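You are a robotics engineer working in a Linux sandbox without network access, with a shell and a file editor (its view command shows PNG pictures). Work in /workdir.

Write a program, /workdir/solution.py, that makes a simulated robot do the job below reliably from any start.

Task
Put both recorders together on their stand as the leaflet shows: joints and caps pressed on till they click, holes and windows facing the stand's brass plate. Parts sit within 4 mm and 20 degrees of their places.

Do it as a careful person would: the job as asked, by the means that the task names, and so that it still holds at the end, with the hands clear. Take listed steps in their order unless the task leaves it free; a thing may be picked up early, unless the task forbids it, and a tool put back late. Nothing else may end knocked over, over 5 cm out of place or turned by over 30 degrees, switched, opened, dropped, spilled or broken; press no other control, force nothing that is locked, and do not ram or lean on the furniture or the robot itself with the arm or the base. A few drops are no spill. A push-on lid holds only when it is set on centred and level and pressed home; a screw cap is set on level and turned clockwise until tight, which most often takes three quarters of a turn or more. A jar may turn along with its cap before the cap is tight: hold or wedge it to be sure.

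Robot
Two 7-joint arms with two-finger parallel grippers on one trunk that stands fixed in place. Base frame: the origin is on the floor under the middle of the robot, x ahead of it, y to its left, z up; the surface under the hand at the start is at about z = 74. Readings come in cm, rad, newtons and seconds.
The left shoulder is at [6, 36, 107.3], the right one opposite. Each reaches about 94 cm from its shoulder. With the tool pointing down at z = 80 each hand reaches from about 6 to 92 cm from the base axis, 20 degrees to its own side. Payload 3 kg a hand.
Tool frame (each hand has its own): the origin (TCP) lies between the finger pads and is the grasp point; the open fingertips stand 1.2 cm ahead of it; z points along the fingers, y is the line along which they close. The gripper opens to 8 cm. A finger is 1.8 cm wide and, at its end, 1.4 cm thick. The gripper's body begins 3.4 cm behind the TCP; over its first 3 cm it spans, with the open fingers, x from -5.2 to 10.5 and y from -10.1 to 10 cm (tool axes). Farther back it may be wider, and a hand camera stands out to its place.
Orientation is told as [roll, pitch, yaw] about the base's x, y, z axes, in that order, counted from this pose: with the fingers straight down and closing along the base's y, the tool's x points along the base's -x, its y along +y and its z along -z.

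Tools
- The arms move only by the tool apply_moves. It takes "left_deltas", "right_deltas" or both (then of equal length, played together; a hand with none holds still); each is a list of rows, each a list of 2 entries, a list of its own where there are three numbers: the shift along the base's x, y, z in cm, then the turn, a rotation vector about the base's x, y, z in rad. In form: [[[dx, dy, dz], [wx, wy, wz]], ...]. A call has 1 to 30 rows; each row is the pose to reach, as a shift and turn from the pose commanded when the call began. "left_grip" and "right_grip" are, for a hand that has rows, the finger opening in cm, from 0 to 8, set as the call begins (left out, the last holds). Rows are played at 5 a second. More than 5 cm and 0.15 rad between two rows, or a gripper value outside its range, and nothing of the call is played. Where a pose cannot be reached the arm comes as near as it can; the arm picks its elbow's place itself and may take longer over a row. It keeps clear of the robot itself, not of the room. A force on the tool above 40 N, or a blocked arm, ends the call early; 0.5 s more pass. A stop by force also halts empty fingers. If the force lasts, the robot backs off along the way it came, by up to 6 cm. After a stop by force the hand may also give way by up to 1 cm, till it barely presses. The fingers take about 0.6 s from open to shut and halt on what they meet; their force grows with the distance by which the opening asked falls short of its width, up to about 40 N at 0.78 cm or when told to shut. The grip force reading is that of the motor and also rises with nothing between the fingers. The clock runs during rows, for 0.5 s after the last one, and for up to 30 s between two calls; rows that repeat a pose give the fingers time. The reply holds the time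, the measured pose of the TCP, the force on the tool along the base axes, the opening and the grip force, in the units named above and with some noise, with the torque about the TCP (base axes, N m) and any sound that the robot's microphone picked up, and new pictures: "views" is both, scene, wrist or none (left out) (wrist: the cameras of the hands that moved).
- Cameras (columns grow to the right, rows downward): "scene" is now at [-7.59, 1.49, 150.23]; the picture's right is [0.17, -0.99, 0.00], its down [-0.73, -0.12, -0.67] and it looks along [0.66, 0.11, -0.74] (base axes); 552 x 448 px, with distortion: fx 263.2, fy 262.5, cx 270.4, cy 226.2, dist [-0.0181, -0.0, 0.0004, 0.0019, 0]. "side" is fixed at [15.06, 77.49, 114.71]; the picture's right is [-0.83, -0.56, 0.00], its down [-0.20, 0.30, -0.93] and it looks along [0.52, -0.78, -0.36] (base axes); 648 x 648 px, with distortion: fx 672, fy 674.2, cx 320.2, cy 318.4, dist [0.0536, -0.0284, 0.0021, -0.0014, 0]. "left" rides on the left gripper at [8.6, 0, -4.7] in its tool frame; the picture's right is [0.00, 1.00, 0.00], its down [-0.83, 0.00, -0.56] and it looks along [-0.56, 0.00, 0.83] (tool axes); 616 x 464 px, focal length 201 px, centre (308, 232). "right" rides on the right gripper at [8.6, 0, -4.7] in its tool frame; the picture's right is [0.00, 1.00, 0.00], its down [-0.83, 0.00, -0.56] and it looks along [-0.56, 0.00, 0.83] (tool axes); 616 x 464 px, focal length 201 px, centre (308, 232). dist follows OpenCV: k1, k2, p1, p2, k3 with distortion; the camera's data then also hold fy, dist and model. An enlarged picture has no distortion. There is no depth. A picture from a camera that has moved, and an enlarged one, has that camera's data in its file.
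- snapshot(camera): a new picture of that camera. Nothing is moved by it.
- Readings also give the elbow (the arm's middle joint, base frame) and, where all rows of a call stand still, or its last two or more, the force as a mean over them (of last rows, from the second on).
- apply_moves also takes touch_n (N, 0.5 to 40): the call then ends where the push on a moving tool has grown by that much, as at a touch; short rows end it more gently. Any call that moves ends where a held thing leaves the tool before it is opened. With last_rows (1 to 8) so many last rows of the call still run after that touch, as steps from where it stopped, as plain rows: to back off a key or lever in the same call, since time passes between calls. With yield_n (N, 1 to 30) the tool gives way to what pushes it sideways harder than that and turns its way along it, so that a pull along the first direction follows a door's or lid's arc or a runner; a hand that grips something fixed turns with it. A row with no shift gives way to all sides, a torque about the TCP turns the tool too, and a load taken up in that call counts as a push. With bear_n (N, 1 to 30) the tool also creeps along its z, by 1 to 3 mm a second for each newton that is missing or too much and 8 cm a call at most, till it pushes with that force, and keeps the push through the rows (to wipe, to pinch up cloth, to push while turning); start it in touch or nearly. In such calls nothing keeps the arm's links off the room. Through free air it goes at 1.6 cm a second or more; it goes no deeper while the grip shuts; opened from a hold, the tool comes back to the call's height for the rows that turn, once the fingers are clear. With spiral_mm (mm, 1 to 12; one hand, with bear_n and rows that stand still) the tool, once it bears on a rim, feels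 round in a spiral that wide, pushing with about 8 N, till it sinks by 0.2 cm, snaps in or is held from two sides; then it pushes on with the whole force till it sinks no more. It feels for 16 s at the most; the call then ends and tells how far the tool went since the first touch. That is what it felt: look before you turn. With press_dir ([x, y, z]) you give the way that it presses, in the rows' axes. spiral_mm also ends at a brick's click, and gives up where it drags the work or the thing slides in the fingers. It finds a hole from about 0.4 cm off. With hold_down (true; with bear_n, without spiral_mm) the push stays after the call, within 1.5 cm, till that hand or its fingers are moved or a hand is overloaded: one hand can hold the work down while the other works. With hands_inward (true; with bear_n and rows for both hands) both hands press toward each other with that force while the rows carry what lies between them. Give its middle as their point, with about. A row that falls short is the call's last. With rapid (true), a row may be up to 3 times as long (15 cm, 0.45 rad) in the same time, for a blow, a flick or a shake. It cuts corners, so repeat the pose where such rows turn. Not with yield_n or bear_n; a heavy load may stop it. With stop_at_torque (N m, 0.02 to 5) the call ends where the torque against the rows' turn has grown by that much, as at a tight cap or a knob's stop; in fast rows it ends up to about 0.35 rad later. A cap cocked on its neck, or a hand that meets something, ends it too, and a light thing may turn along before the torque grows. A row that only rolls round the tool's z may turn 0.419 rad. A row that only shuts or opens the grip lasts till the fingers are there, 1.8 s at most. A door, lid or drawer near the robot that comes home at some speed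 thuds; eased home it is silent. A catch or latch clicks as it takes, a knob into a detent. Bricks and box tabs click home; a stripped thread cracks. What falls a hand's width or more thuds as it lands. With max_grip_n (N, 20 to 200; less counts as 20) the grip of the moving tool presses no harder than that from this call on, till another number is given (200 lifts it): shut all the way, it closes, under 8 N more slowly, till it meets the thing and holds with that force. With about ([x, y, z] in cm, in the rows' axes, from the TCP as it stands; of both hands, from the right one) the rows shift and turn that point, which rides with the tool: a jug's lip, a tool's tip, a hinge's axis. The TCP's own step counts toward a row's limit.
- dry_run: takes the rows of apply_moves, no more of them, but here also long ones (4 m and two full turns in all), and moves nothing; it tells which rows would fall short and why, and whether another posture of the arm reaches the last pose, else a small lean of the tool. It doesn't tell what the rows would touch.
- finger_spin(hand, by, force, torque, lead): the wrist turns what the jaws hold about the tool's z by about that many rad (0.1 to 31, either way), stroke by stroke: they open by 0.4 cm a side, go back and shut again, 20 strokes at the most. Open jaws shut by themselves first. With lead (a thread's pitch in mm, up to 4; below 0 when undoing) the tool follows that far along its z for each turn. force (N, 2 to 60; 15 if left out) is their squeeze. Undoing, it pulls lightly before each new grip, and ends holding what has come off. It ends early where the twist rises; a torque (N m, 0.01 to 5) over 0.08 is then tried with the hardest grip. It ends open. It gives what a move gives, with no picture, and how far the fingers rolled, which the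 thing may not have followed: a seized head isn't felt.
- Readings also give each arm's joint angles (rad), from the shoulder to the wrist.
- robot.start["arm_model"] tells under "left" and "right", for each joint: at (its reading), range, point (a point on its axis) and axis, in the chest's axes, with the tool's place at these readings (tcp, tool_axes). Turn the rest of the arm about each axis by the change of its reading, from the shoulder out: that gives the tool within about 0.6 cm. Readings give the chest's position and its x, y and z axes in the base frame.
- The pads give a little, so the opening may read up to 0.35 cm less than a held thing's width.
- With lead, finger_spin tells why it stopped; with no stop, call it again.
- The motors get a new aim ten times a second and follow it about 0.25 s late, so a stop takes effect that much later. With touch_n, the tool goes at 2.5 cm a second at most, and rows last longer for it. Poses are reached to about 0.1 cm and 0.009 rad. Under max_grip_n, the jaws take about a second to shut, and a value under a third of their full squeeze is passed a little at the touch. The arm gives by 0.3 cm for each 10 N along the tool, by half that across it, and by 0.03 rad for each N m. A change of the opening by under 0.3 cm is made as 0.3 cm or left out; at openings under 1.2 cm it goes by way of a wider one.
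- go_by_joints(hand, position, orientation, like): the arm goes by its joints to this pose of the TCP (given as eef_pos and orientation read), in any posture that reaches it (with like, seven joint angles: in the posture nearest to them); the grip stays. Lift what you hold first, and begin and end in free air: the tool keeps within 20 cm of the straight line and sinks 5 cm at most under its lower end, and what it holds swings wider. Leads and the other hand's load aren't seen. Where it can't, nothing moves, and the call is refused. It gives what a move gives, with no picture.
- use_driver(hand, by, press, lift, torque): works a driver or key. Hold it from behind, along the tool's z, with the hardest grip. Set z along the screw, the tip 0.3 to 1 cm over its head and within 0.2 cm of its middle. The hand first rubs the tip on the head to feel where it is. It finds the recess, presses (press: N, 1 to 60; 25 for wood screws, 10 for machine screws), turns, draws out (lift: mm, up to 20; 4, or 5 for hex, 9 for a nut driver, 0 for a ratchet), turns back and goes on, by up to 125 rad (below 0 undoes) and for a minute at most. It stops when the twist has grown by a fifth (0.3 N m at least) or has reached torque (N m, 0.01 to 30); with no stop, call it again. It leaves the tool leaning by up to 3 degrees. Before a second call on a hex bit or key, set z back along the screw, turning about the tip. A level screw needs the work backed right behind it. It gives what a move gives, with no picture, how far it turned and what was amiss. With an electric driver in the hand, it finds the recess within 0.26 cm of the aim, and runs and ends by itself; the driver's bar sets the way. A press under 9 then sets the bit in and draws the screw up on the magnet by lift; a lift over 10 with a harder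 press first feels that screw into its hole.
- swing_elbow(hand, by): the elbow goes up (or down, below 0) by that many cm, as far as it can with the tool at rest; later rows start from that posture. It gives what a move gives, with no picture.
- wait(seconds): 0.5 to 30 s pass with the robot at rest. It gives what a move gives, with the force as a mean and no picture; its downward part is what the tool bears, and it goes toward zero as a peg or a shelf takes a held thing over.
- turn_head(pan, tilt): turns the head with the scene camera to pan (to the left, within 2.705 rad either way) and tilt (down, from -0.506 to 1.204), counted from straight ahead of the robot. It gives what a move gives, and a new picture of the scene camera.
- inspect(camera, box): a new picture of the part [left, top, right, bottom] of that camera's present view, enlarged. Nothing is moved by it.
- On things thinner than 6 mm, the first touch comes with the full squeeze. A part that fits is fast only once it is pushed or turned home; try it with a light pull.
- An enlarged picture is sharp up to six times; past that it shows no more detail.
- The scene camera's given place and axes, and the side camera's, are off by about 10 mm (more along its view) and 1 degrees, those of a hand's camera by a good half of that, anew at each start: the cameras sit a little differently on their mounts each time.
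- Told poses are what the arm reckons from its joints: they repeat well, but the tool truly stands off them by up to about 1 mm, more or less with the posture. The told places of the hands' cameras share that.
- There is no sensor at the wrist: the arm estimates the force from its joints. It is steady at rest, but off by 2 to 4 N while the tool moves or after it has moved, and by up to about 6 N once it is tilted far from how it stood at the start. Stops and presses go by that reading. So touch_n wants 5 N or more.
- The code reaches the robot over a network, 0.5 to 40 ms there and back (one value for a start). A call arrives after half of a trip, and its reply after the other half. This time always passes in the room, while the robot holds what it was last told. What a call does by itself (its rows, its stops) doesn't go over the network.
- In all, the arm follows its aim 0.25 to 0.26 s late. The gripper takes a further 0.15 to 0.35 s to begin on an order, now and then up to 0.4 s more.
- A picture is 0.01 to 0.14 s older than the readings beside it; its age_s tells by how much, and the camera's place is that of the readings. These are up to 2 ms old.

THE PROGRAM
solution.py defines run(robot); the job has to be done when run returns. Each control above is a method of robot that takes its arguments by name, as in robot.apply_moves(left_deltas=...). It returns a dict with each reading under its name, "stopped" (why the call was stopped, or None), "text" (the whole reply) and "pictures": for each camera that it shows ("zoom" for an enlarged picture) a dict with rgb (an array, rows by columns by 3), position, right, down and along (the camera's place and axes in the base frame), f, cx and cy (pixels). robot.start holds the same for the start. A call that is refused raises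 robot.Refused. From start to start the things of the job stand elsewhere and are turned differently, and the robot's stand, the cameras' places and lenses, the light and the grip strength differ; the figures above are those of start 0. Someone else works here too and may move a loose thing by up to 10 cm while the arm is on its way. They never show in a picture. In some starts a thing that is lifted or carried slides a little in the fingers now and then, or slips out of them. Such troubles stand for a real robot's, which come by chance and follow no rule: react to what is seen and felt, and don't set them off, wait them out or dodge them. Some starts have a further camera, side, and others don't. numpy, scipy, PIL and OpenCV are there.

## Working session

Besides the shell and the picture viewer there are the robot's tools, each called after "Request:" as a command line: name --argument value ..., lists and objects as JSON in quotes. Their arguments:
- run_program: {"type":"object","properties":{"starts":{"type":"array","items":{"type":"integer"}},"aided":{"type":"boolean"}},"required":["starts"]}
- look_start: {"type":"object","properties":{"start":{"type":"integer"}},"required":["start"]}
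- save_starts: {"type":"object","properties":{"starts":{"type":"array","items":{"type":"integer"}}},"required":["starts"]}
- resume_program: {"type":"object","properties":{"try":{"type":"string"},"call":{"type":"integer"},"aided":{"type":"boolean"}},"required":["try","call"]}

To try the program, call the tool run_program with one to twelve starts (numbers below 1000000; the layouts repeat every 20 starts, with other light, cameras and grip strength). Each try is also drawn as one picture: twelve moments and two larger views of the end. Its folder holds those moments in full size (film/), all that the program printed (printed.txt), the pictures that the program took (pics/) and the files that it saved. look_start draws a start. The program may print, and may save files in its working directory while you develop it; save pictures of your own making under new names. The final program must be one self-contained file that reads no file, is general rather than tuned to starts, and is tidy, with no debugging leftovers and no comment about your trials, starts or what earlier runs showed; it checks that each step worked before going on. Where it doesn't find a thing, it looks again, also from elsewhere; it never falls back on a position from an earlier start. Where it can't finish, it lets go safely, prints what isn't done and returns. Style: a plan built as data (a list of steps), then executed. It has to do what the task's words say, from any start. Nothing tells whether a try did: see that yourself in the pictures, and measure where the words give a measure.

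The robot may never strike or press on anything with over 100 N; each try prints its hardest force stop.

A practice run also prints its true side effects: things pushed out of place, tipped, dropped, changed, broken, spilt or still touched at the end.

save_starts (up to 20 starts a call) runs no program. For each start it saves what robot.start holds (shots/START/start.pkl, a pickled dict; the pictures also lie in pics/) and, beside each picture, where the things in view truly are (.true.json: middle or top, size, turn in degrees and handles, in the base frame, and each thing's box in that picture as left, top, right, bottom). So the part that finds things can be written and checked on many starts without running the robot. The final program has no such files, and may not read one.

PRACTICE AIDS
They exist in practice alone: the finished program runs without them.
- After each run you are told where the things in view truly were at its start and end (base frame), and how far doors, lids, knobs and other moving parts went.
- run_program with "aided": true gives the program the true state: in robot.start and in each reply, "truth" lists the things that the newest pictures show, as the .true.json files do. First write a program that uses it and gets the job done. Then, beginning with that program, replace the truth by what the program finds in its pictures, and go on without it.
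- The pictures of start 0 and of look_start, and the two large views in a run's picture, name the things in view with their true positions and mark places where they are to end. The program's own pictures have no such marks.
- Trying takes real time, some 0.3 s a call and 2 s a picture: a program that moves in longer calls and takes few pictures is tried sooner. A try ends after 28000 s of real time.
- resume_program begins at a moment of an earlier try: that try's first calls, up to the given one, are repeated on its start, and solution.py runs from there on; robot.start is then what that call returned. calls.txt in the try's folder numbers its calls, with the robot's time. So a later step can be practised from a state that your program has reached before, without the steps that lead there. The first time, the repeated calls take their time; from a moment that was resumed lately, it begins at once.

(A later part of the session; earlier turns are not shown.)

```bash
cd /workdir; wc -l src/*.py; cat src/00_head.py src/10_geometry.py src/20_shapes.py
```

```text
   18 src/00_head.py
  186 src/10_geometry.py
  134 src/20_shapes.py
  154 src/30_room.py
  181 src/35_things.py
  204 src/40_vision.py
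  178 src/45_search.py
  196 src/60_arm.py
  168 src/70_cell.py
  166 src/75_grasps.py
  196 src/80_skills.py
   36 src/90_plan.py
 1817 total
"""Puts a sopranino and a descant recorder together on their stand, in the leaflet's order."""
from dataclasses import dataclass
from functools import cached_property
from itertools import product

import cv2
import numpy as np
from numpy.linalg import inv, norm
from scipy.ndimage import gaussian_filter1d
from scipy.sparse.csgraph import dijkstra
from scipy.spatial.distance import cdist
from scipy.spatial.transform import Rotation


class Trouble(Exception):
    """Something did not go as it should."""


# ---------------------------------------------------------------- geometry (cm, rad)

X, Y, Z = np.eye(3)
TOOL_DOWN = np.diag([-1.0, 1.0, -1.0])


def unit(v):
    v = np.asarray(v, float)
    return v / (np.linalg.norm(v, axis=-1, keepdims=True) + 1e-12)


def wrap(angle):
    return (angle + np.pi) % (2 * np.pi) - np.pi


def rot(axis, angle):
    """Rotation matrices about the x (0), y (1) or z (2) axis."""
    angle = np.asarray(angle, float)
    m = np.zeros(angle.shape + (3, 3))
    i, j = (axis + 1) % 3, (axis + 2) % 3
    m[..., axis, axis] = 1
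    m[..., i, i] = m[..., j, j] = np.cos(angle)
    m[..., j, i] = np.sin(angle)
    m[..., i, j] = -m[..., j, i]
    return m


def pose(R=np.eye(3), p=(0, 0, 0)):
    R, p = np.asarray(R, float), np.asarray(p, float)
    m = np.zeros(np.broadcast_shapes(R.shape[:-2], p.shape[:-1]) + (4, 4))
    m[..., :3, :3], m[..., :3, 3], m[..., 3, 3] = R, p, 1
    return m


def shift(x=0.0, y=0.0, z=0.0):
    return pose(p=(x, y, z))


def spin(angle):
    return pose(rot(2, angle))


def twist(v):
    """The pose for a shift v[:3] and a rotation vector v[3:]."""
    return pose(cv2.Rodrigues(np.array(v[3:6], float))[0], v[:3])


def moved(P, by):
    return pose(P[..., :3, :3], P[..., :3, 3] + by)


def frame(z, x, p=(0, 0, 0)):
    """The pose at p with the given z axis and its x axis as near to x as can be."""
    z = unit(z)
    y = unit(np.cross(z, x))
    return pose(np.stack([np.cross(y, z), y, np.broadcast_to(z, y.shape)], -1), p)


def apply(P, points):
    return np.asarray(points, float) @ np.swapaxes(P[..., :3, :3], -1, -2) + P[..., None, :3, 3]


def at(P, point):
    return P[..., :3, :3] @ np.asarray(point, float) + P[..., :3, 3]


def rotvec(R):
    return Rotation.from_matrix(R).as_rotvec()


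def from_angles(position, angles):
    return pose(rot(2, angles[2]) @ rot(1, angles[1]) @ rot(0, angles[0]) @ TOOL_DOWN, position)


def to_angles(P):
    m = P[:3, :3] @ TOOL_DOWN
    yaw, pitch = np.arctan2(m[1, 0], m[0, 0]), np.arctan2(-m[2, 0], np.hypot(m[0, 0], m[1, 0]))
    rest = rot(1, -pitch) @ rot(2, -yaw) @ m
    return [float(np.arctan2(rest[2, 1], rest[1, 1])), float(pitch), float(yaw)]


def between(A, B, t):
    """Poses on the straight way from A to B."""
    t = np.asarray(t, float)[..., None]
    turn = Rotation.from_rotvec(t * rotvec(B[:3, :3] @ A[:3, :3].T)).as_matrix()
    return pose(turn @ A[:3, :3], A[:3, 3] + t * (B[:3, 3] - A[:3, 3]))


def angle_between(a, b):
    return np.arccos(np.clip(np.sum(unit(a) * unit(b), -1), -1, 1))


def cheapest_each(groups, costs, count=1):
    """The indices of the count lowest costs in each group."""
    order = np.lexsort((costs, groups))
    return order[np.arange(len(order)) - np.searchsorted(groups[order], groups[order]) < count]


# ---------------------------------------------------------------- arm kinematics

class Kinematics:
    """One arm: joints about z and y in turn, with the lengths taken from the arm model."""

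    def __init__(self, model, chest):
        points = np.array(model["point"] + [model["tcp"]], float)
        axes = unit(model["axis"])
        for j, reading in enumerate(model["at"]):
            back = Rotation.from_rotvec(-reading * axes[j]).as_matrix()
            points[j + 1:] = (points[j + 1:] - points[j]) @ back.T + points[j]
            axes[j + 1:] = axes[j + 1:] @ back.T
        self.sense = np.sign(axes[0, 2])
        self.shoulder = points[0] + chest
        self.upper, self.fore, self.hand = ((points[b] - points[a]) * [1, 0, 1]
                                            for a, b in ((0, 3), (3, 4), (4, 7)))
        self.low, self.high = np.array(model["range"]).T

    def links(self, q):
        """Poses of the upper arm, the forearm, the wrist and the tool."""
        q, s = np.asarray(q, float), self.sense
        upper = rot(2, s * q[..., 0]) @ rot(1, q[..., 1]) @ rot(2, s * q[..., 2])
        elbow = upper @ rot(1, q[..., 3])
        fore = elbow @ rot(2, s * q[..., 4])
        wrist = fore @ rot(1, q[..., 5])
        centre = self.shoulder + upper @ self.upper + elbow @ self.fore
        return (pose(upper, self.shoulder), pose(fore, centre), pose(wrist, centre),
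                pose(wrist @ rot(2, s * q[..., 6]), centre + wrist @ self.hand))

    def tool(self, q):
        return self.links(q)[3]

    def room(self, q):
        """How far the postures are from the joints' stops and from the stretched elbow."""
        return np.minimum(np.minimum(q - self.low, self.high - q).min(-1), q[..., 3] - 0.45)

    def postures(self, P, steps=40, last=None):
        """All postures that reach the poses P, by steps of the last joint: (pose index, angles)."""
        P, s = P.reshape(-1, 4, 4), self.sense
        if last is None:
            last = np.linspace(self.low[6], self.high[6], steps + 2)[1:-1]
        index, q7 = np.repeat(np.arange(len(P)), len(last)), np.tile(last, len(P))
        wrist = P[index, :3, :3] @ rot(2, -s * q7)
        d = np.einsum("nji,nj->ni", wrist, self.shoulder - P[index, :3, 3] + wrist @ self.hand)
        a, b = norm(self.upper), norm(self.fore)
        cosine = ((d * d).sum(1) - a * a - b * b) / (2 * a * b)
        q4 = (np.arccos(np.clip(cosine, -1, 1)) + np.arctan2(self.upper[0], self.upper[2])
              - np.arctan2(self.fore[0], self.fore[2]))
        v = -(rot(1, -q4) @ self.upper) - self.fore
        ratio = v[:, 2] / np.hypot(d[:, 0], d[:, 2])
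        ok = (abs(cosine) < 1) & (abs(ratio) < 1)
        index, q7, wrist, d, q4, v, ratio = (w[ok] for w in (index, q7, wrist, d, q4, v, ratio))
        found = []
        for bend in (1, -1):
            q6 = wrap(bend * np.arccos(ratio) - np.arctan2(d[:, 0], d[:, 2]) - 1.3) + 1.3
            u = np.einsum("nij,nj->ni", rot(1, q6), d)
            q5 = wrap(np.arctan2(0, v[:, 0]) - np.arctan2(u[:, 1], u[:, 0]))
            R = wrist @ rot(1, -q6) @ rot(2, -q5) @ rot(1, -q4)
            for m in (1, -1):
                found.append(np.c_[s * np.arctan2(m * R[:, 1, 2], m * R[:, 0, 2]),
                                   m * np.arccos(np.clip(R[:, 2, 2], -1, 1)),
                                   s * np.arctan2(m * R[:, 2, 1], -m * R[:, 2, 0]), q4, s * q5, q6, q7])
        q = np.vstack(found)
        ok = self.room(q) > 0
        return np.tile(index, 4)[ok], q[ok]

    def follow(self, q, P):
        """The postures near q that reach the poses P, and whether they do."""
        q = np.array(q, float).reshape(-1, 7)
        P = np.broadcast_to(P, (len(q), 4, 4))
        for _ in range(8):
            upper, fore, wrist, tool = self.links(q)
            error = np.c_[(P[:, :3, 3] - tool[:, :3, 3]) / 30,
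                          rotvec(P[:, :3, :3] @ tool[:, :3, :3].swapaxes(1, 2))]
            if abs(error).max(initial=0) < 1e-4:
                break
            s = self.sense
            axes = np.stack([np.broadcast_to(s * Z, (len(q), 3)), rot(2, s * q[:, 0])[:, :, 1],
                             s * upper[:, :3, 2], upper[:, :3, 1], s * fore[:, :3, 2],
                             fore[:, :3, 1], s * tool[:, :3, 2]], 1)
            pivots = np.stack([upper[:, :3, 3]] * 3 + [at(upper, self.upper)]
                              + [wrist[:, :3, 3]] * 2 + [tool[:, :3, 3]], 1)
            J = np.concatenate([np.cross(axes, tool[:, None, :3, 3] - pivots) / 30, axes], 2)
            step = (J @ np.linalg.solve(J.swapaxes(1, 2) @ J + 1e-4 * np.eye(6), error[..., None]))[..., 0]
            q += step / np.maximum(1, abs(step).max(1, keepdims=True) / 0.4)
        return q, abs(error).max(1) < 3e-3


# ---------------------------------------------------------------- shapes of the things

BROWN, CREAM, BLACK, CORK, BRASS, SLATE, WOOD, PALE, HOLLOW = range(9)
FLANK, CREASE, MARK = range(3)


class Shape:
    """A thing's looks in its own frame: cones, creases between two faces, and surface samples."""

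    def __init__(self):
        self.lathes, self.cones = [], []
        self.creases = np.zeros((0, 19))   # point, tangent, normals, way into the first face, colours, weight, mark
        self.samples = np.zeros((0, 7))    # point, normal, colour
        self.marks = np.zeros((0, 7))      # the samples that tell how the thing is turned about its axis

    @staticmethod
    def _rows(*columns):
        n = max(len(c) for c in columns if np.ndim(c) == 2)
        return np.hstack([np.broadcast_to(np.atleast_1d(c), (n, np.shape(np.atleast_1d(c))[-1])) for c in columns])

    def crease(self, points, tangent, normal_a, normal_b, into_a, colour_a, colour_b, weight=1.0, mark=False):
        rows = self._rows(points, tangent, normal_a, normal_b, into_a, colour_a, colour_b, weight, mark)
        self.creases = np.vstack([self.creases, rows])

    def line(self, a, b, normal_a, normal_b, into_a, colour_a, colour_b, count, **more):
        points = np.linspace(a, b, 2 * count + 1)[1::2]
        self.crease(points, unit(np.subtract(b, a)), normal_a, normal_b, into_a, colour_a, colour_b, **more)

    def sample(self, points, normal, colour, mark=False):
        rows = self._rows(points, normal, colour)
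        if mark:
            self.marks = np.vstack([self.marks, rows])
        else:
            self.samples = np.vstack([self.samples, rows])

    def lathe(self, profile, origin=(0, 0, 0)):
        """A turned solid; profile rows are (z, radius, colour of the band up to the next row)."""
        profile, origin = np.array(profile, float), np.array(origin, float)
        self.lathes.append((profile, origin))
        way = unit(np.diff(profile[:, :2], axis=0))

        def ring(count, offset=0.0):
            angle = (np.arange(count) + offset) * 2 * np.pi / count
            return np.c_[np.cos(angle), np.sin(angle), np.zeros(count)]

        for i, (dz, dr) in enumerate(way):
            (z0, r0, colour), (z1, r1, _) = profile[i], profile[i + 1]
            length = np.hypot(z1 - z0, r1 - r0)
            if dz > 0.3:
                for t in (np.arange(count := int(length / 0.3) + 1) + 0.5) / count:
                    self.cones.append((*origin, z0 + t * (z1 - z0), r0 + t * (r1 - r0), dz, dr, colour))
            for k, t in enumerate((np.arange(count := round(length / 0.7)) + 0.5) / max(count, 1)):
                out = ring(12 if dz > 0.3 else 5, k / 2)
                self.sample(origin + out * (r0 + t * (r1 - r0)) + Z * (z0 + t * (z1 - z0)), out * dz - Z * dr, colour)
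            if i and r0 > 0:
                out, (ez, er), before = ring(24, 0.5), way[i - 1], profile[i - 1, 2]
                if before != colour or ez * dr - er * dz < -0.1:
                    self.crease(origin + out * r0 + Z * z0, np.cross(Z, out), out * dz - Z * dr, out * ez - Z * er,
                                out * dr + Z * dz, colour, before)

    def hole(self, z, height, rings):
        """A finger hole on the +x side: rings are (radius, colour inside, colour outside)."""
        out = np.c_[np.zeros(8), np.cos(angle := np.arange(8) * np.pi / 4), np.sin(angle)]
        centre = np.array([height, 0, z])
        for radius, inside, outside in rings:
            self.crease(centre + radius * out, np.cross(X, out), X, X, -out, inside, outside, mark=True)
        self.sample(centre + 0.4 * rings[0][0] * out[::2], X, rings[0][1], mark=True)
        self.sample(centre + (rings[0][0] + 0.07) * out, X, rings[0][2], mark=True)

    def patch(self, centre, u, v, inside, outside, mark=False):
        """A flat rectangle with the half sides u and v; it faces along u x v."""
        centre, u, v = (np.array(w, float) for w in (centre, u, v))
        normal = unit(np.cross(u, v))
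        for a, b in ((u, v), (-u, v), (v, u), (-v, u)):
            self.line(centre + a - b, centre + a + b, normal, normal, -unit(a), inside, outside,
                      int(norm(b) / 0.2) + 1, mark=mark)
        self.sample([centre + a * u + b * v for a in (-0.7, 0, 0.7) for b in np.linspace(-0.8, 0.8, 5)],
                    normal, inside, mark)

    def slab(self, half_x, half_y, low, top, bevel, colour, side_colour):
        """A flat block with bevelled upper edges."""
        for a, b in ((X * half_x, Y * half_y), (-X * half_x, Y * half_y), (Y * half_y, X * half_x),
                     (-Y * half_y, X * half_x)):
            out = unit(a)
            rims = [(a - bevel * out + top * Z, Z, unit(out + Z) if bevel else out, -out, colour, side_colour)]
            if bevel:
                rims += [(a + (top - bevel) * Z, out, unit(out + Z), -Z, colour, colour),
                         (a + low * Z, out, -Z, Z, colour, colour)]
            for middle, *faces in rims:
                self.line(middle - 0.85 * b, middle + 0.85 * b, *faces, 20, weight=0.5)
            for inset in (0.3, 0.7, 0.95):
                self.sample(np.linspace(a - b, a + b, 9) * inset + top * Z, Z, colour)
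            self.sample(np.linspace(a - b, a + b, 9) + 1.5 * out, Z, PALE)

    def hidden(self, points, eye):
        """Which of the points the turned solids hide from the eye."""
        steps = np.array([0.08, 0.16, 0.3, 0.5, 0.75, 1.0, 1.4, 1.9, 2.5, 3.3, 4.5, 6, 8])
        way = points[:, None] + steps[:, None] * unit(eye - points)[:, None]
        blocked = np.zeros(len(points), bool)
        for profile, origin in self.lathes:
            local = way - origin
            z = profile[:, 0] + np.arange(len(profile)) * 1e-6
            radius = np.interp(local[..., 2], z, profile[:, 1], left=0, right=0)
            blocked |= (np.hypot(local[..., 0], local[..., 1]) < radius - 0.025).any(1)
        return blocked

    def edges(self, eye, marks=True):
        """The edges as the eye sees them: points, tangents, ways to the known side, its colour, weights, kinds."""
        c = self.creases
        to_eye = unit(eye - c[:, :3])
        face_a, face_b = (c[:, 6:9] * to_eye).sum(1), (c[:, 9:12] * to_eye).sum(1)
        facing = np.maximum(face_a, face_b)
        convex = (c[:, 12:15] * c[:, 9:12]).sum(1) < -0.05
        outline = convex & (face_a * face_b < 0) & (facing > 0.06)
        border = (np.minimum(face_a, face_b) > np.where(c[:, 18] > 0, 0.4, 0.12)) & (c[:, 15] != c[:, 16])
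        use_b = ((face_a < 0) | (c[:, 15] == HOLLOW))[:, None]
        into_b = np.cross(c[:, 9:12], np.cross(c[:, 12:15], c[:, 6:9])) * -1
        rows = [np.c_[c[:, :6], np.where(use_b, into_b, c[:, 12:15]), np.where(use_b, c[:, 16:17], c[:, 15:16]),
                      c[:, 17] * (outline | border) * (marks | (c[:, 18] == 0)), np.where(c[:, 18], MARK, CREASE)]]
        if self.cones:
            k = np.array(self.cones)
            e, (z, r, dz, dr, colour) = eye - k[:, :3], k[:, 3:].T
            cosine = (dz * r + dr * (e[:, 2] - z)) / (dz * np.hypot(e[:, 0], e[:, 1]) + 1e-9)
            for side in (1, -1):
                angle = np.arctan2(e[:, 1], e[:, 0]) + side * np.arccos(np.clip(cosine, -1, 1))
                out = np.c_[np.cos(angle), np.sin(angle), np.zeros(len(k))]
                rows.append(np.c_[k[:, :3] + out * r[:, None] + Z * z[:, None], out * dr[:, None] + Z * dz[:, None],
                                  Z * dr[:, None] - out * dz[:, None], colour, abs(cosine) < 0.9,
                                  np.full(len(k), FLANK)])
        rows = np.vstack(rows)
        rows[:, 10] *= ~self.hidden(rows[:, :3], eye)
        return rows
```

```bash
cd /workdir; cat src/30_room.py src/35_things.py
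```

```text
# ---------------------------------------------------------------- obstacles and paths

def grid(xs, ys, zs, radius):
    return [(x, y, z, radius) for x in xs for y in ys for z in zs]


# Balls (x, y, z, radius) that cover the links, each in the frame of its link.
LINK_BALLS = [
    np.array([(0, 0, 10, 7), (0, 0, 19, 6.5), (4, 0, 26, 6.5), (8.2, 5, 31.6, 6.7), (8.2, -5, 31.6, 6.7)]),
    np.array([(0, 0, -29, 6.5), (0, 0, -23, 6.3), (0, 3.5, -18, 5.6), (0, 7, -13, 4.8), (0, 8.5, -7, 5),
              (0, 8, 0, 5.8), (0, 3.5, 0, 5.8)]),
    np.array([(0, -1, 0, 5.4), (-4.4, 0, 0, 5.4), (-8.8, 0, -4.5, 5), (-8.8, 0, 0, 5), (-8.8, 0, 4, 4.8)])]
HAND_BALLS = np.array(
    grid([0], np.linspace(-8.3, 8.3, 11), [-5.2], 2.0)
    + grid([-1.2, 1.2], np.linspace(-8.3, 8.3, 8), [-5.6, -8.6], 2.1)
    + grid([-1.6, 1.6], [-1.6, 1.6], [-12.3], 2.9) + grid([0], [-7, 7], [-12.5], 3.0)
    + [(9.0, 0, -5.4, 2.7), (6.2, 0, -7.6, 1.7), (4, 0, -9, 1.7)])
FINGER_BALLS = np.array(grid([-0.62, 0, 0.62], [0.3, 1.1], [-0.5, 0.2, 0.87], 0.3)
                        + [(0, 1.3, -1.6, 1.0), (0, 1.6, -2.7, 1.25)])
JOINT_SWEEP = np.array([70, 70, 50, 50, 25, 28, 12.0])   # how far a radian of each joint may carry the hand
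SKIN = 4.0


def carried(P, balls):
    """The balls as they stand when their frame is at the poses P."""
    centres = apply(P, balls[:, :3])
    return np.concatenate([centres, np.broadcast_to(balls[:, 3:], centres.shape[:-1] + (1,))], -1)


def finger_balls(gap):
    one = FINGER_BALLS + [0, gap / 2, 0, 0]
    return np.vstack([one, one * [1, -1, 1, 1]])


def hand_balls(gap, padding=0.0):
    return np.vstack([finger_balls(gap), HAND_BALLS + [0, 0, 0, padding]])


def link_balls(kin, links):
    return np.concatenate([carried(P, balls * [1, kin.sense, 1, 1]) for P, balls in zip(links, LINK_BALLS)], -2)


def box(P, size):
    """An obstacle: a box about the origin of P."""
    return P, np.array(size, float) / 2, False


def drum(P, radius, low, high):
    """An obstacle: a cylinder on the z axis of P."""
    return P @ shift(z=(low + high) / 2), np.array([radius, radius, (high - low) / 2]), True


def clearance(balls, solids, others=None):
    """For each set of balls, the least distance (up to SKIN) to the solids and the other balls."""
    flat = balls.reshape(-1, 4)
    least = np.full(len(flat), SKIN)
    lows, highs = (flat[:, :3] - flat[:, 3:] - SKIN).T.copy(), (flat[:, :3] + flat[:, 3:] + SKIN).T.copy()

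    def within(low, high):
        near = np.flatnonzero(lows[2] < high[2])
        for k in (1, 0, 2):
            near = near[(lows[k, near] < high[k]) & (highs[k, near] > low[k])]
        return near

    for P, half, is_round in solids:
        span = abs(P[:3, :3]) @ half
        near = within(P[:3, 3] - span, P[:3, 3] + span)
        if len(near):
            local = abs((flat[near, :3] - P[:3, 3]) @ P[:3, :3])
            if is_round:
                local[:, :2] = np.hypot(local[:, 0], local[:, 1])[:, None] * [1, 0]
            d = local - half
            distance = norm(np.maximum(d, 0), axis=1) + np.minimum(d.max(1), 0)
            least[near] = np.minimum(least[near], distance - flat[near, 3])
    if others is not None:
        near = within((others[:, :3] - others[:, 3:]).min(0), (others[:, :3] + others[:, 3:]).max(0))
        for part in np.array_split(near, len(near) // 20000 + 1):
            if len(part):
                distance = (cdist(flat[part, :3], others[:, :3]) - others[:, 3]).min(1)
                least[part] = np.minimum(least[part], distance - flat[part, 3])
    return least.reshape(balls.shape[:-1]).min(-1)


class Space:
    """What one arm, with its hand and load (balls in the tool frame), has to keep clear of."""

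    def __init__(self, kin, load, solids, others):
        self.kin, self.load, self.solids, self.others = kin, load, solids, others
        self.post = [drum(pose(p=kin.shoulder), 11, -40, 7)]

    def at_tool(self, P):
        return clearance(carried(P, self.load), self.solids, self.others)

    def of_links(self, q):
        """Clearance of the links, which count as 1 cm thicker, and of the hand from its own arm."""
        links = self.kin.links(q)
        arm = link_balls(self.kin, links)
        hand = carried(links[3], self.load[::3])
        own = norm(hand[..., None, :3] - arm[..., None, :10, :3], axis=-1) - hand[..., None, 3] - arm[..., None, :10, 3]
        return np.minimum.reduce([clearance(arm, self.solids, self.others) - 1.0, own.min((-1, -2)),
                                  clearance(np.concatenate([hand, arm[..., 9:, :]], -2), self.post)])

    def at(self, q):
        return np.minimum(self.at_tool(self.kin.tool(q)), self.of_links(q))

    def path(self, start, goal, margin=2.0):
        """Postures to pass on a free way from start to goal, or None: a lazily checked road map."""
        kin, rng = self.kin, np.random.default_rng(1)
        ends = np.array([start, goal])
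        end_room = self.at(ends)

        def free(a, b):
            q = np.linspace(a, b, int(abs(b - a) @ JOINT_SWEEP / 1.5) + 3)
            away = abs(q[:, None] - ends) @ JOINT_SWEEP
            needed = np.minimum(margin, (end_room - 0.25 + 0.05 * away).min(1))
            return all((self.at(q[part]) >= needed[part]).all() for part in (slice(2, None, 5), slice(None)))

        if free(start, goal):
            return [goal]
        nodes = list(ends)
        for q in ends:
            P = kin.tool(q)
            for by in (7 * Z, 16 * Z, -8 * P[:3, 2], 10 * Z - 12 * P[:3, 2], 8 * Z - 15 * X):
                lifted, ok = kin.follow(q, moved(P, by))
                nodes += list(lifted[ok])
        checked = {}
        for spread in (0.25, 0.5, 0.8, 1.1):
            t = rng.random((150, 1))
            drawn = start * (1 - t) + goal * t + rng.normal(0, spread, (150, 7)) - [0, 0.3, 0, 0, 0, 0, 0]
            drawn = drawn[kin.room(drawn) > 0.1]
            nodes += list(drawn[self.at(drawn) > margin][:30])
            q = np.array(nodes)
            length = norm((q[:, None] - q) * np.sqrt(JOINT_SWEEP), axis=-1) + 2.0
            length[kin.room(q) < min(0.08, kin.room(ends).min())] = 1e6
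            for _ in range(60):
                for (a, b), ok in checked.items():
                    if not ok:
                        length[a, b] = length[b, a] = 1e6
                cost, before = dijkstra(length, indices=1, return_predecessors=True)
                if cost[0] >= 1e6:
                    break
                way = [0]
                while way[-1] != 1:
                    way.append(before[way[-1]])
                for edge in zip(way, way[1:]):
                    if edge not in checked:
                        checked[edge] = free(*q[list(edge)])
                    if not checked[edge]:
                        break
                else:
                    return list(q[way[1:]])
        return None


# ---------------------------------------------------------------- the things of the job

TABLE = 74.0
STAND_TOP = 2.6


def held_by_ends(grasp):
    return abs(grasp[2, 1]) > 0.9


class Thing:
    """A thing in the room: its looks, the obstacles it makes, and its pose once it is found."""

    def __init__(self, name, shape, blocks=(), pivot=0.0):
        self.name, self.shape, self.blocks = name, shape, list(blocks)
        self.pivot = pivot      # height on its axis about which turns are told
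        self.bearer = None      # the hand or the stand with which it moves
        self.local = None       # its pose on the bearer, or in the room if it has none
        self.marks = True       # whether its turn about its axis is known
        self.tally = np.zeros((2, 3))   # by kind, its edge points that the last fit bore out, and that were in sight

    @property
    def pose(self):
        return self.bearer.pose @ self.local if self.bearer else self.local

    @pose.setter
    def pose(self, P):
        self.local = inv(self.bearer.pose) @ P if self.bearer else P

    def pass_to(self, bearer):
        self.bearer, self.pose = bearer, self.pose

    @property
    def support(self):
        return self.tally[0].sum() / (self.tally[1].sum() + 2)

    @property
    def middle(self):
        return at(self.pose, self.pivot * Z)

    def solids(self, P=None):
        P = self.pose if P is None else P
        return [] if P is None else [(P @ place, half, is_round) for place, half, is_round in self.blocks]


class Part(Thing):
    """A recorder part: z runs from its lower end up its axis, and its holes or window face along x."""

    def __init__(self, name, profile, sites, holes=(), window=None):
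        shape = Shape()
        shape.lathe(profile)
        self.profile = np.array(profile, float)[:, :2]
        self.length, self.radius = self.profile.max(0)
        self.sites = sites      # heights at which the pads get a good hold
        for z, raised, rings in holes:
            shape.hole(z, self.radius_at(z) + raised, rings)
        if window:
            height, half_width, low, high, inside, outside = window
            shape.patch((height, 0, (low + high) / 2), Y * half_width, Z * (high - low) / 2, inside, outside, mark=True)
        self.keyed = bool(holes or window)
        cuts = np.linspace(0, self.length, int(self.length / 4.6) + 2 + self.keyed)
        blocks = [drum(pose(), self.radius_at(np.linspace(a, b, 40)).max(), a, b) for a, b in zip(cuts, cuts[1:])]
        super().__init__(name, shape, blocks, self.length / 2)
        self.marks = False

    @property
    def ends(self):
        return apply(self.pose, [0 * Z, self.length * Z])

    def radius_at(self, z):
        return np.interp(z, self.profile[:, 0] + np.arange(len(self.profile)) * 1e-6, self.profile[:, 1], 0, 0)

    def opening(self, grasp=np.eye(4)):
        """The fingers' gap for going round it."""
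        return 0.8 + (self.length if held_by_ends(grasp) else 2 * self.radius)

    def width_at(self, grasp):
        return self.length if held_by_ends(grasp) else 2 * self.radius_at(grasp[2, 3] + np.linspace(-0.7, 0.7, 15)).max()

    def balls(self):
        z = np.linspace(0.6, self.length - 0.6, int(self.length / 0.9) + 1)
        radii = self.radius_at(z[:, None] + np.linspace(-0.6, 0.6, 7)).max(1)
        return np.c_[np.zeros((len(z), 2)), z, radii]


def make_parts():
    B, C, K, H = BROWN, CREAM, BLACK, HOLLOW

    def ringed(radius, width=0.158):
        return [(radius, K, C), (radius + width, C, B)]

    return [
        Part("cream body",
             [(0, 0, H), (0, .4, K), (0, 1.22, K), (.22, 1.22, K), (1.0, .905, C), (2.62, .8, C), (3.23, .995, C),
              (4.02, .995, C), (4.44, .815, C), (15.69, .955, C), (15.69, .745, CORK), (16.9, .745, CORK),
              (16.9, 0, CORK)],
             sites=(7.3, 9.5, 11.9, 14.6),
             holes=[(3.62, 0, [(.246, K, C)])] + [(5.835 + 1.558 * k, 0, [(.293, K, C)]) for k in range(6)]),
        Part("cream head",
             [(0, 0, H), (0, .705, K), (0, 1.015, K), (.21, 1.157, K), (1.22, 1.157, K), (1.64, 1.024, C),
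              (1.95, .98, C), (5.76, .93, K), (6.0, 1.096, K), (6.685, 1.096, K), (6.785, .894, K), (7.54, .874, K),
              (8.9, .577, K), (8.9, 0, K)],
             sites=(0.8, 2.9, 3.78, 6.35), window=(.96, .422, 3.625, 5.544, K, C)),
        Part("cream cap",
             [(0, 0, H), (0, .936, C), (0, 1.132, C), (2.556, 1.086, C), (2.7, .927, C), (2.7, 0, C)],
             sites=(0.3, 1.35, 2.3)),
        Part("brown foot",
             [(0, 0, H), (0, .528, C), (0, 1.6, C), (.41, 1.6, C), (1.206, 1.144, B), (2.98, .947, B), (3.59, 1.068, B),
              (4.095, 1.349, B), (5.49, 1.349, C), (5.8, 1.204, C), (5.8, .907, H), (5.8, 0, H)],
             sites=(2.5, 4.8), holes=[(4.74, 0, ringed(.23, .122))]),
        Part("brown body",
             [(0, 0, CORK), (0, .793, CORK), (1.275, .793, B), (1.275, .976, B), (16.4, 1.177, B), (16.4, .977, CORK),
              (18, .977, CORK), (18, 0, CORK)],
             sites=(6.3, 8.4, 10.5, 12.5, 15.3),
             holes=[(z, .04, ringed(r)) for z, r in ((3.275, .185), (5.285, .26), (7.295, .211), (9.51, .286),
                                                     (11.53, .286), (13.55, .236))]),
        Part("brown head",
             [(0, 0, H), (0, 1.065, C), (0, 1.3, C), (.305, 1.556, C), (1.73, 1.556, C), (2.216, 1.343, B),
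              (2.61, 1.242, B), (7.595, 1.196, C), (7.985, 1.484, C), (8.8, 1.484, C), (8.9, 1.229, C),
              (10.02, 1.183, C), (11.7, .833, C), (11.7, 0, C)],
             sites=(1.05, 3.7, 5.15, 8.55), window=(1.272, .559, 4.79, 6.823, C, B)),
        Part("brown cap",
             [(0, 0, H), (0, 1.244, B), (0, 1.472, B), (3.36, 1.413, B), (3.5, 1.26, B), (3.5, 0, B)],
             sites=(0.5, 1.75, 2.8))]


PEGS = {"thin peg": (5.01, 0.795, 0.327), "thick peg": (-5.01, 0.795, 0.427)}   # x and y on the stand, radius
PEG_HEIGHT = 3.15


def make_stand():
    """The stand's frame lies on the table, with the brass plate toward -y."""
    shape = Shape()
    shape.slab(10.0, 4.485, 0.72, STAND_TOP + 0.03, 0.25, WOOD, WOOD)
    shape.patch((0, -3.215, STAND_TOP + 0.03), X * 3.02, Y * 0.713, BRASS, WOOD)
    blocks = [box(shift(z=STAND_TOP / 2), (20, 9, STAND_TOP))]
    for x, y, radius in PEGS.values():
        low, top = STAND_TOP + 0.03, STAND_TOP + PEG_HEIGHT
        shape.lathe([(low, 0, CORK), (low, radius, CORK), (top - 0.1, radius, CORK), (top, radius - 0.1, CORK),
                     (top, 0, CORK)], (x, y, 0))
        blocks.append(drum(shift(x, y), radius, low, top))
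    return Thing("stand", shape, blocks, STAND_TOP)


def make_board(name, cradles):
    """A parts board; cradles are (x, y, half the gap between the two posts, their height)."""
    shape = Shape()
    shape.slab(9.5, 11.0, 0, 0.6, 0, SLATE, CORK)
    posts = [box(shift(x + side * (gap + 0.2), y, height / 2), (0.4, 0.8, height))
             for x, y, gap, height in cradles for side in (1, -1)]
    return Thing(name, shape, [box(shift(z=0.3), (19, 22, 0.6))] + posts)


def make_boards():
    return [make_board("sopranino board", [(5.96, -3.0, .87, 2.4), (5.96, 5.2, .96, 2.4),
                                           (-5.04, 1.8, 1.0, 2.4), (-5.04, 4.75, .97, 2.4)]),
            make_board("descant board", [(-4.53, -6.0, 1.04, 2.7), (-4.53, 4.9, 1.18, 2.7),
                                         (4.46, 1.8, 1.27, 2.7), (4.46, 5.5, 1.23, 2.7)])]


def make_fingers(gap):
    """What a hand's camera sees of its own pads and of the edge of the hand, in the tool frame."""
    shape = Shape()
    for side in (1, -1):
        def line(a, b, normal_a, normal_b, into, colour, count):
            ends = [np.array([x, side * (y + gap / 2), z]) for x, y, z in (a, b)]
            shape.line(*ends, normal_a, normal_b, into, BLACK, colour, count)

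        line((.875, .967, -.3), (.875, .965, .62), X, X, -side * Y, PALE, 8)
        line((.7, .802, -.678), (-.6, .802, -.678), -Z, -Z, -side * Y, PALE, 6)
        line((.875, .2, .922), (.875, .85, .922), X, Z, -Z, BLACK, 5)
        line((-.716, .2, -.678), (-.716, .75, -.678), -Z, -X, X, BLACK, 5)
        for colour, points in ((BLACK, product([.875], (.2, .5, .85), (-.45, .15, .75))),
                               (BLACK, product((-.5, .3), (.2, .7), [-.678])),
                               (PALE, product([.875], [1.17], (-.4, -.1, .2, .5))),
                               (PALE, product((-.3, .4), (1.05, 1.3), [-.8]))):
            shape.sample([(x, side * (y + gap / 2), z) for x, y, z in points], X, colour)
    shape.line((1.615, -3.5, -3.536), (1.615, 3.5, -3.536), X, Z, -Z, PALE, PALE, 16, weight=0.5)
    return Thing("fingers", shape)
```

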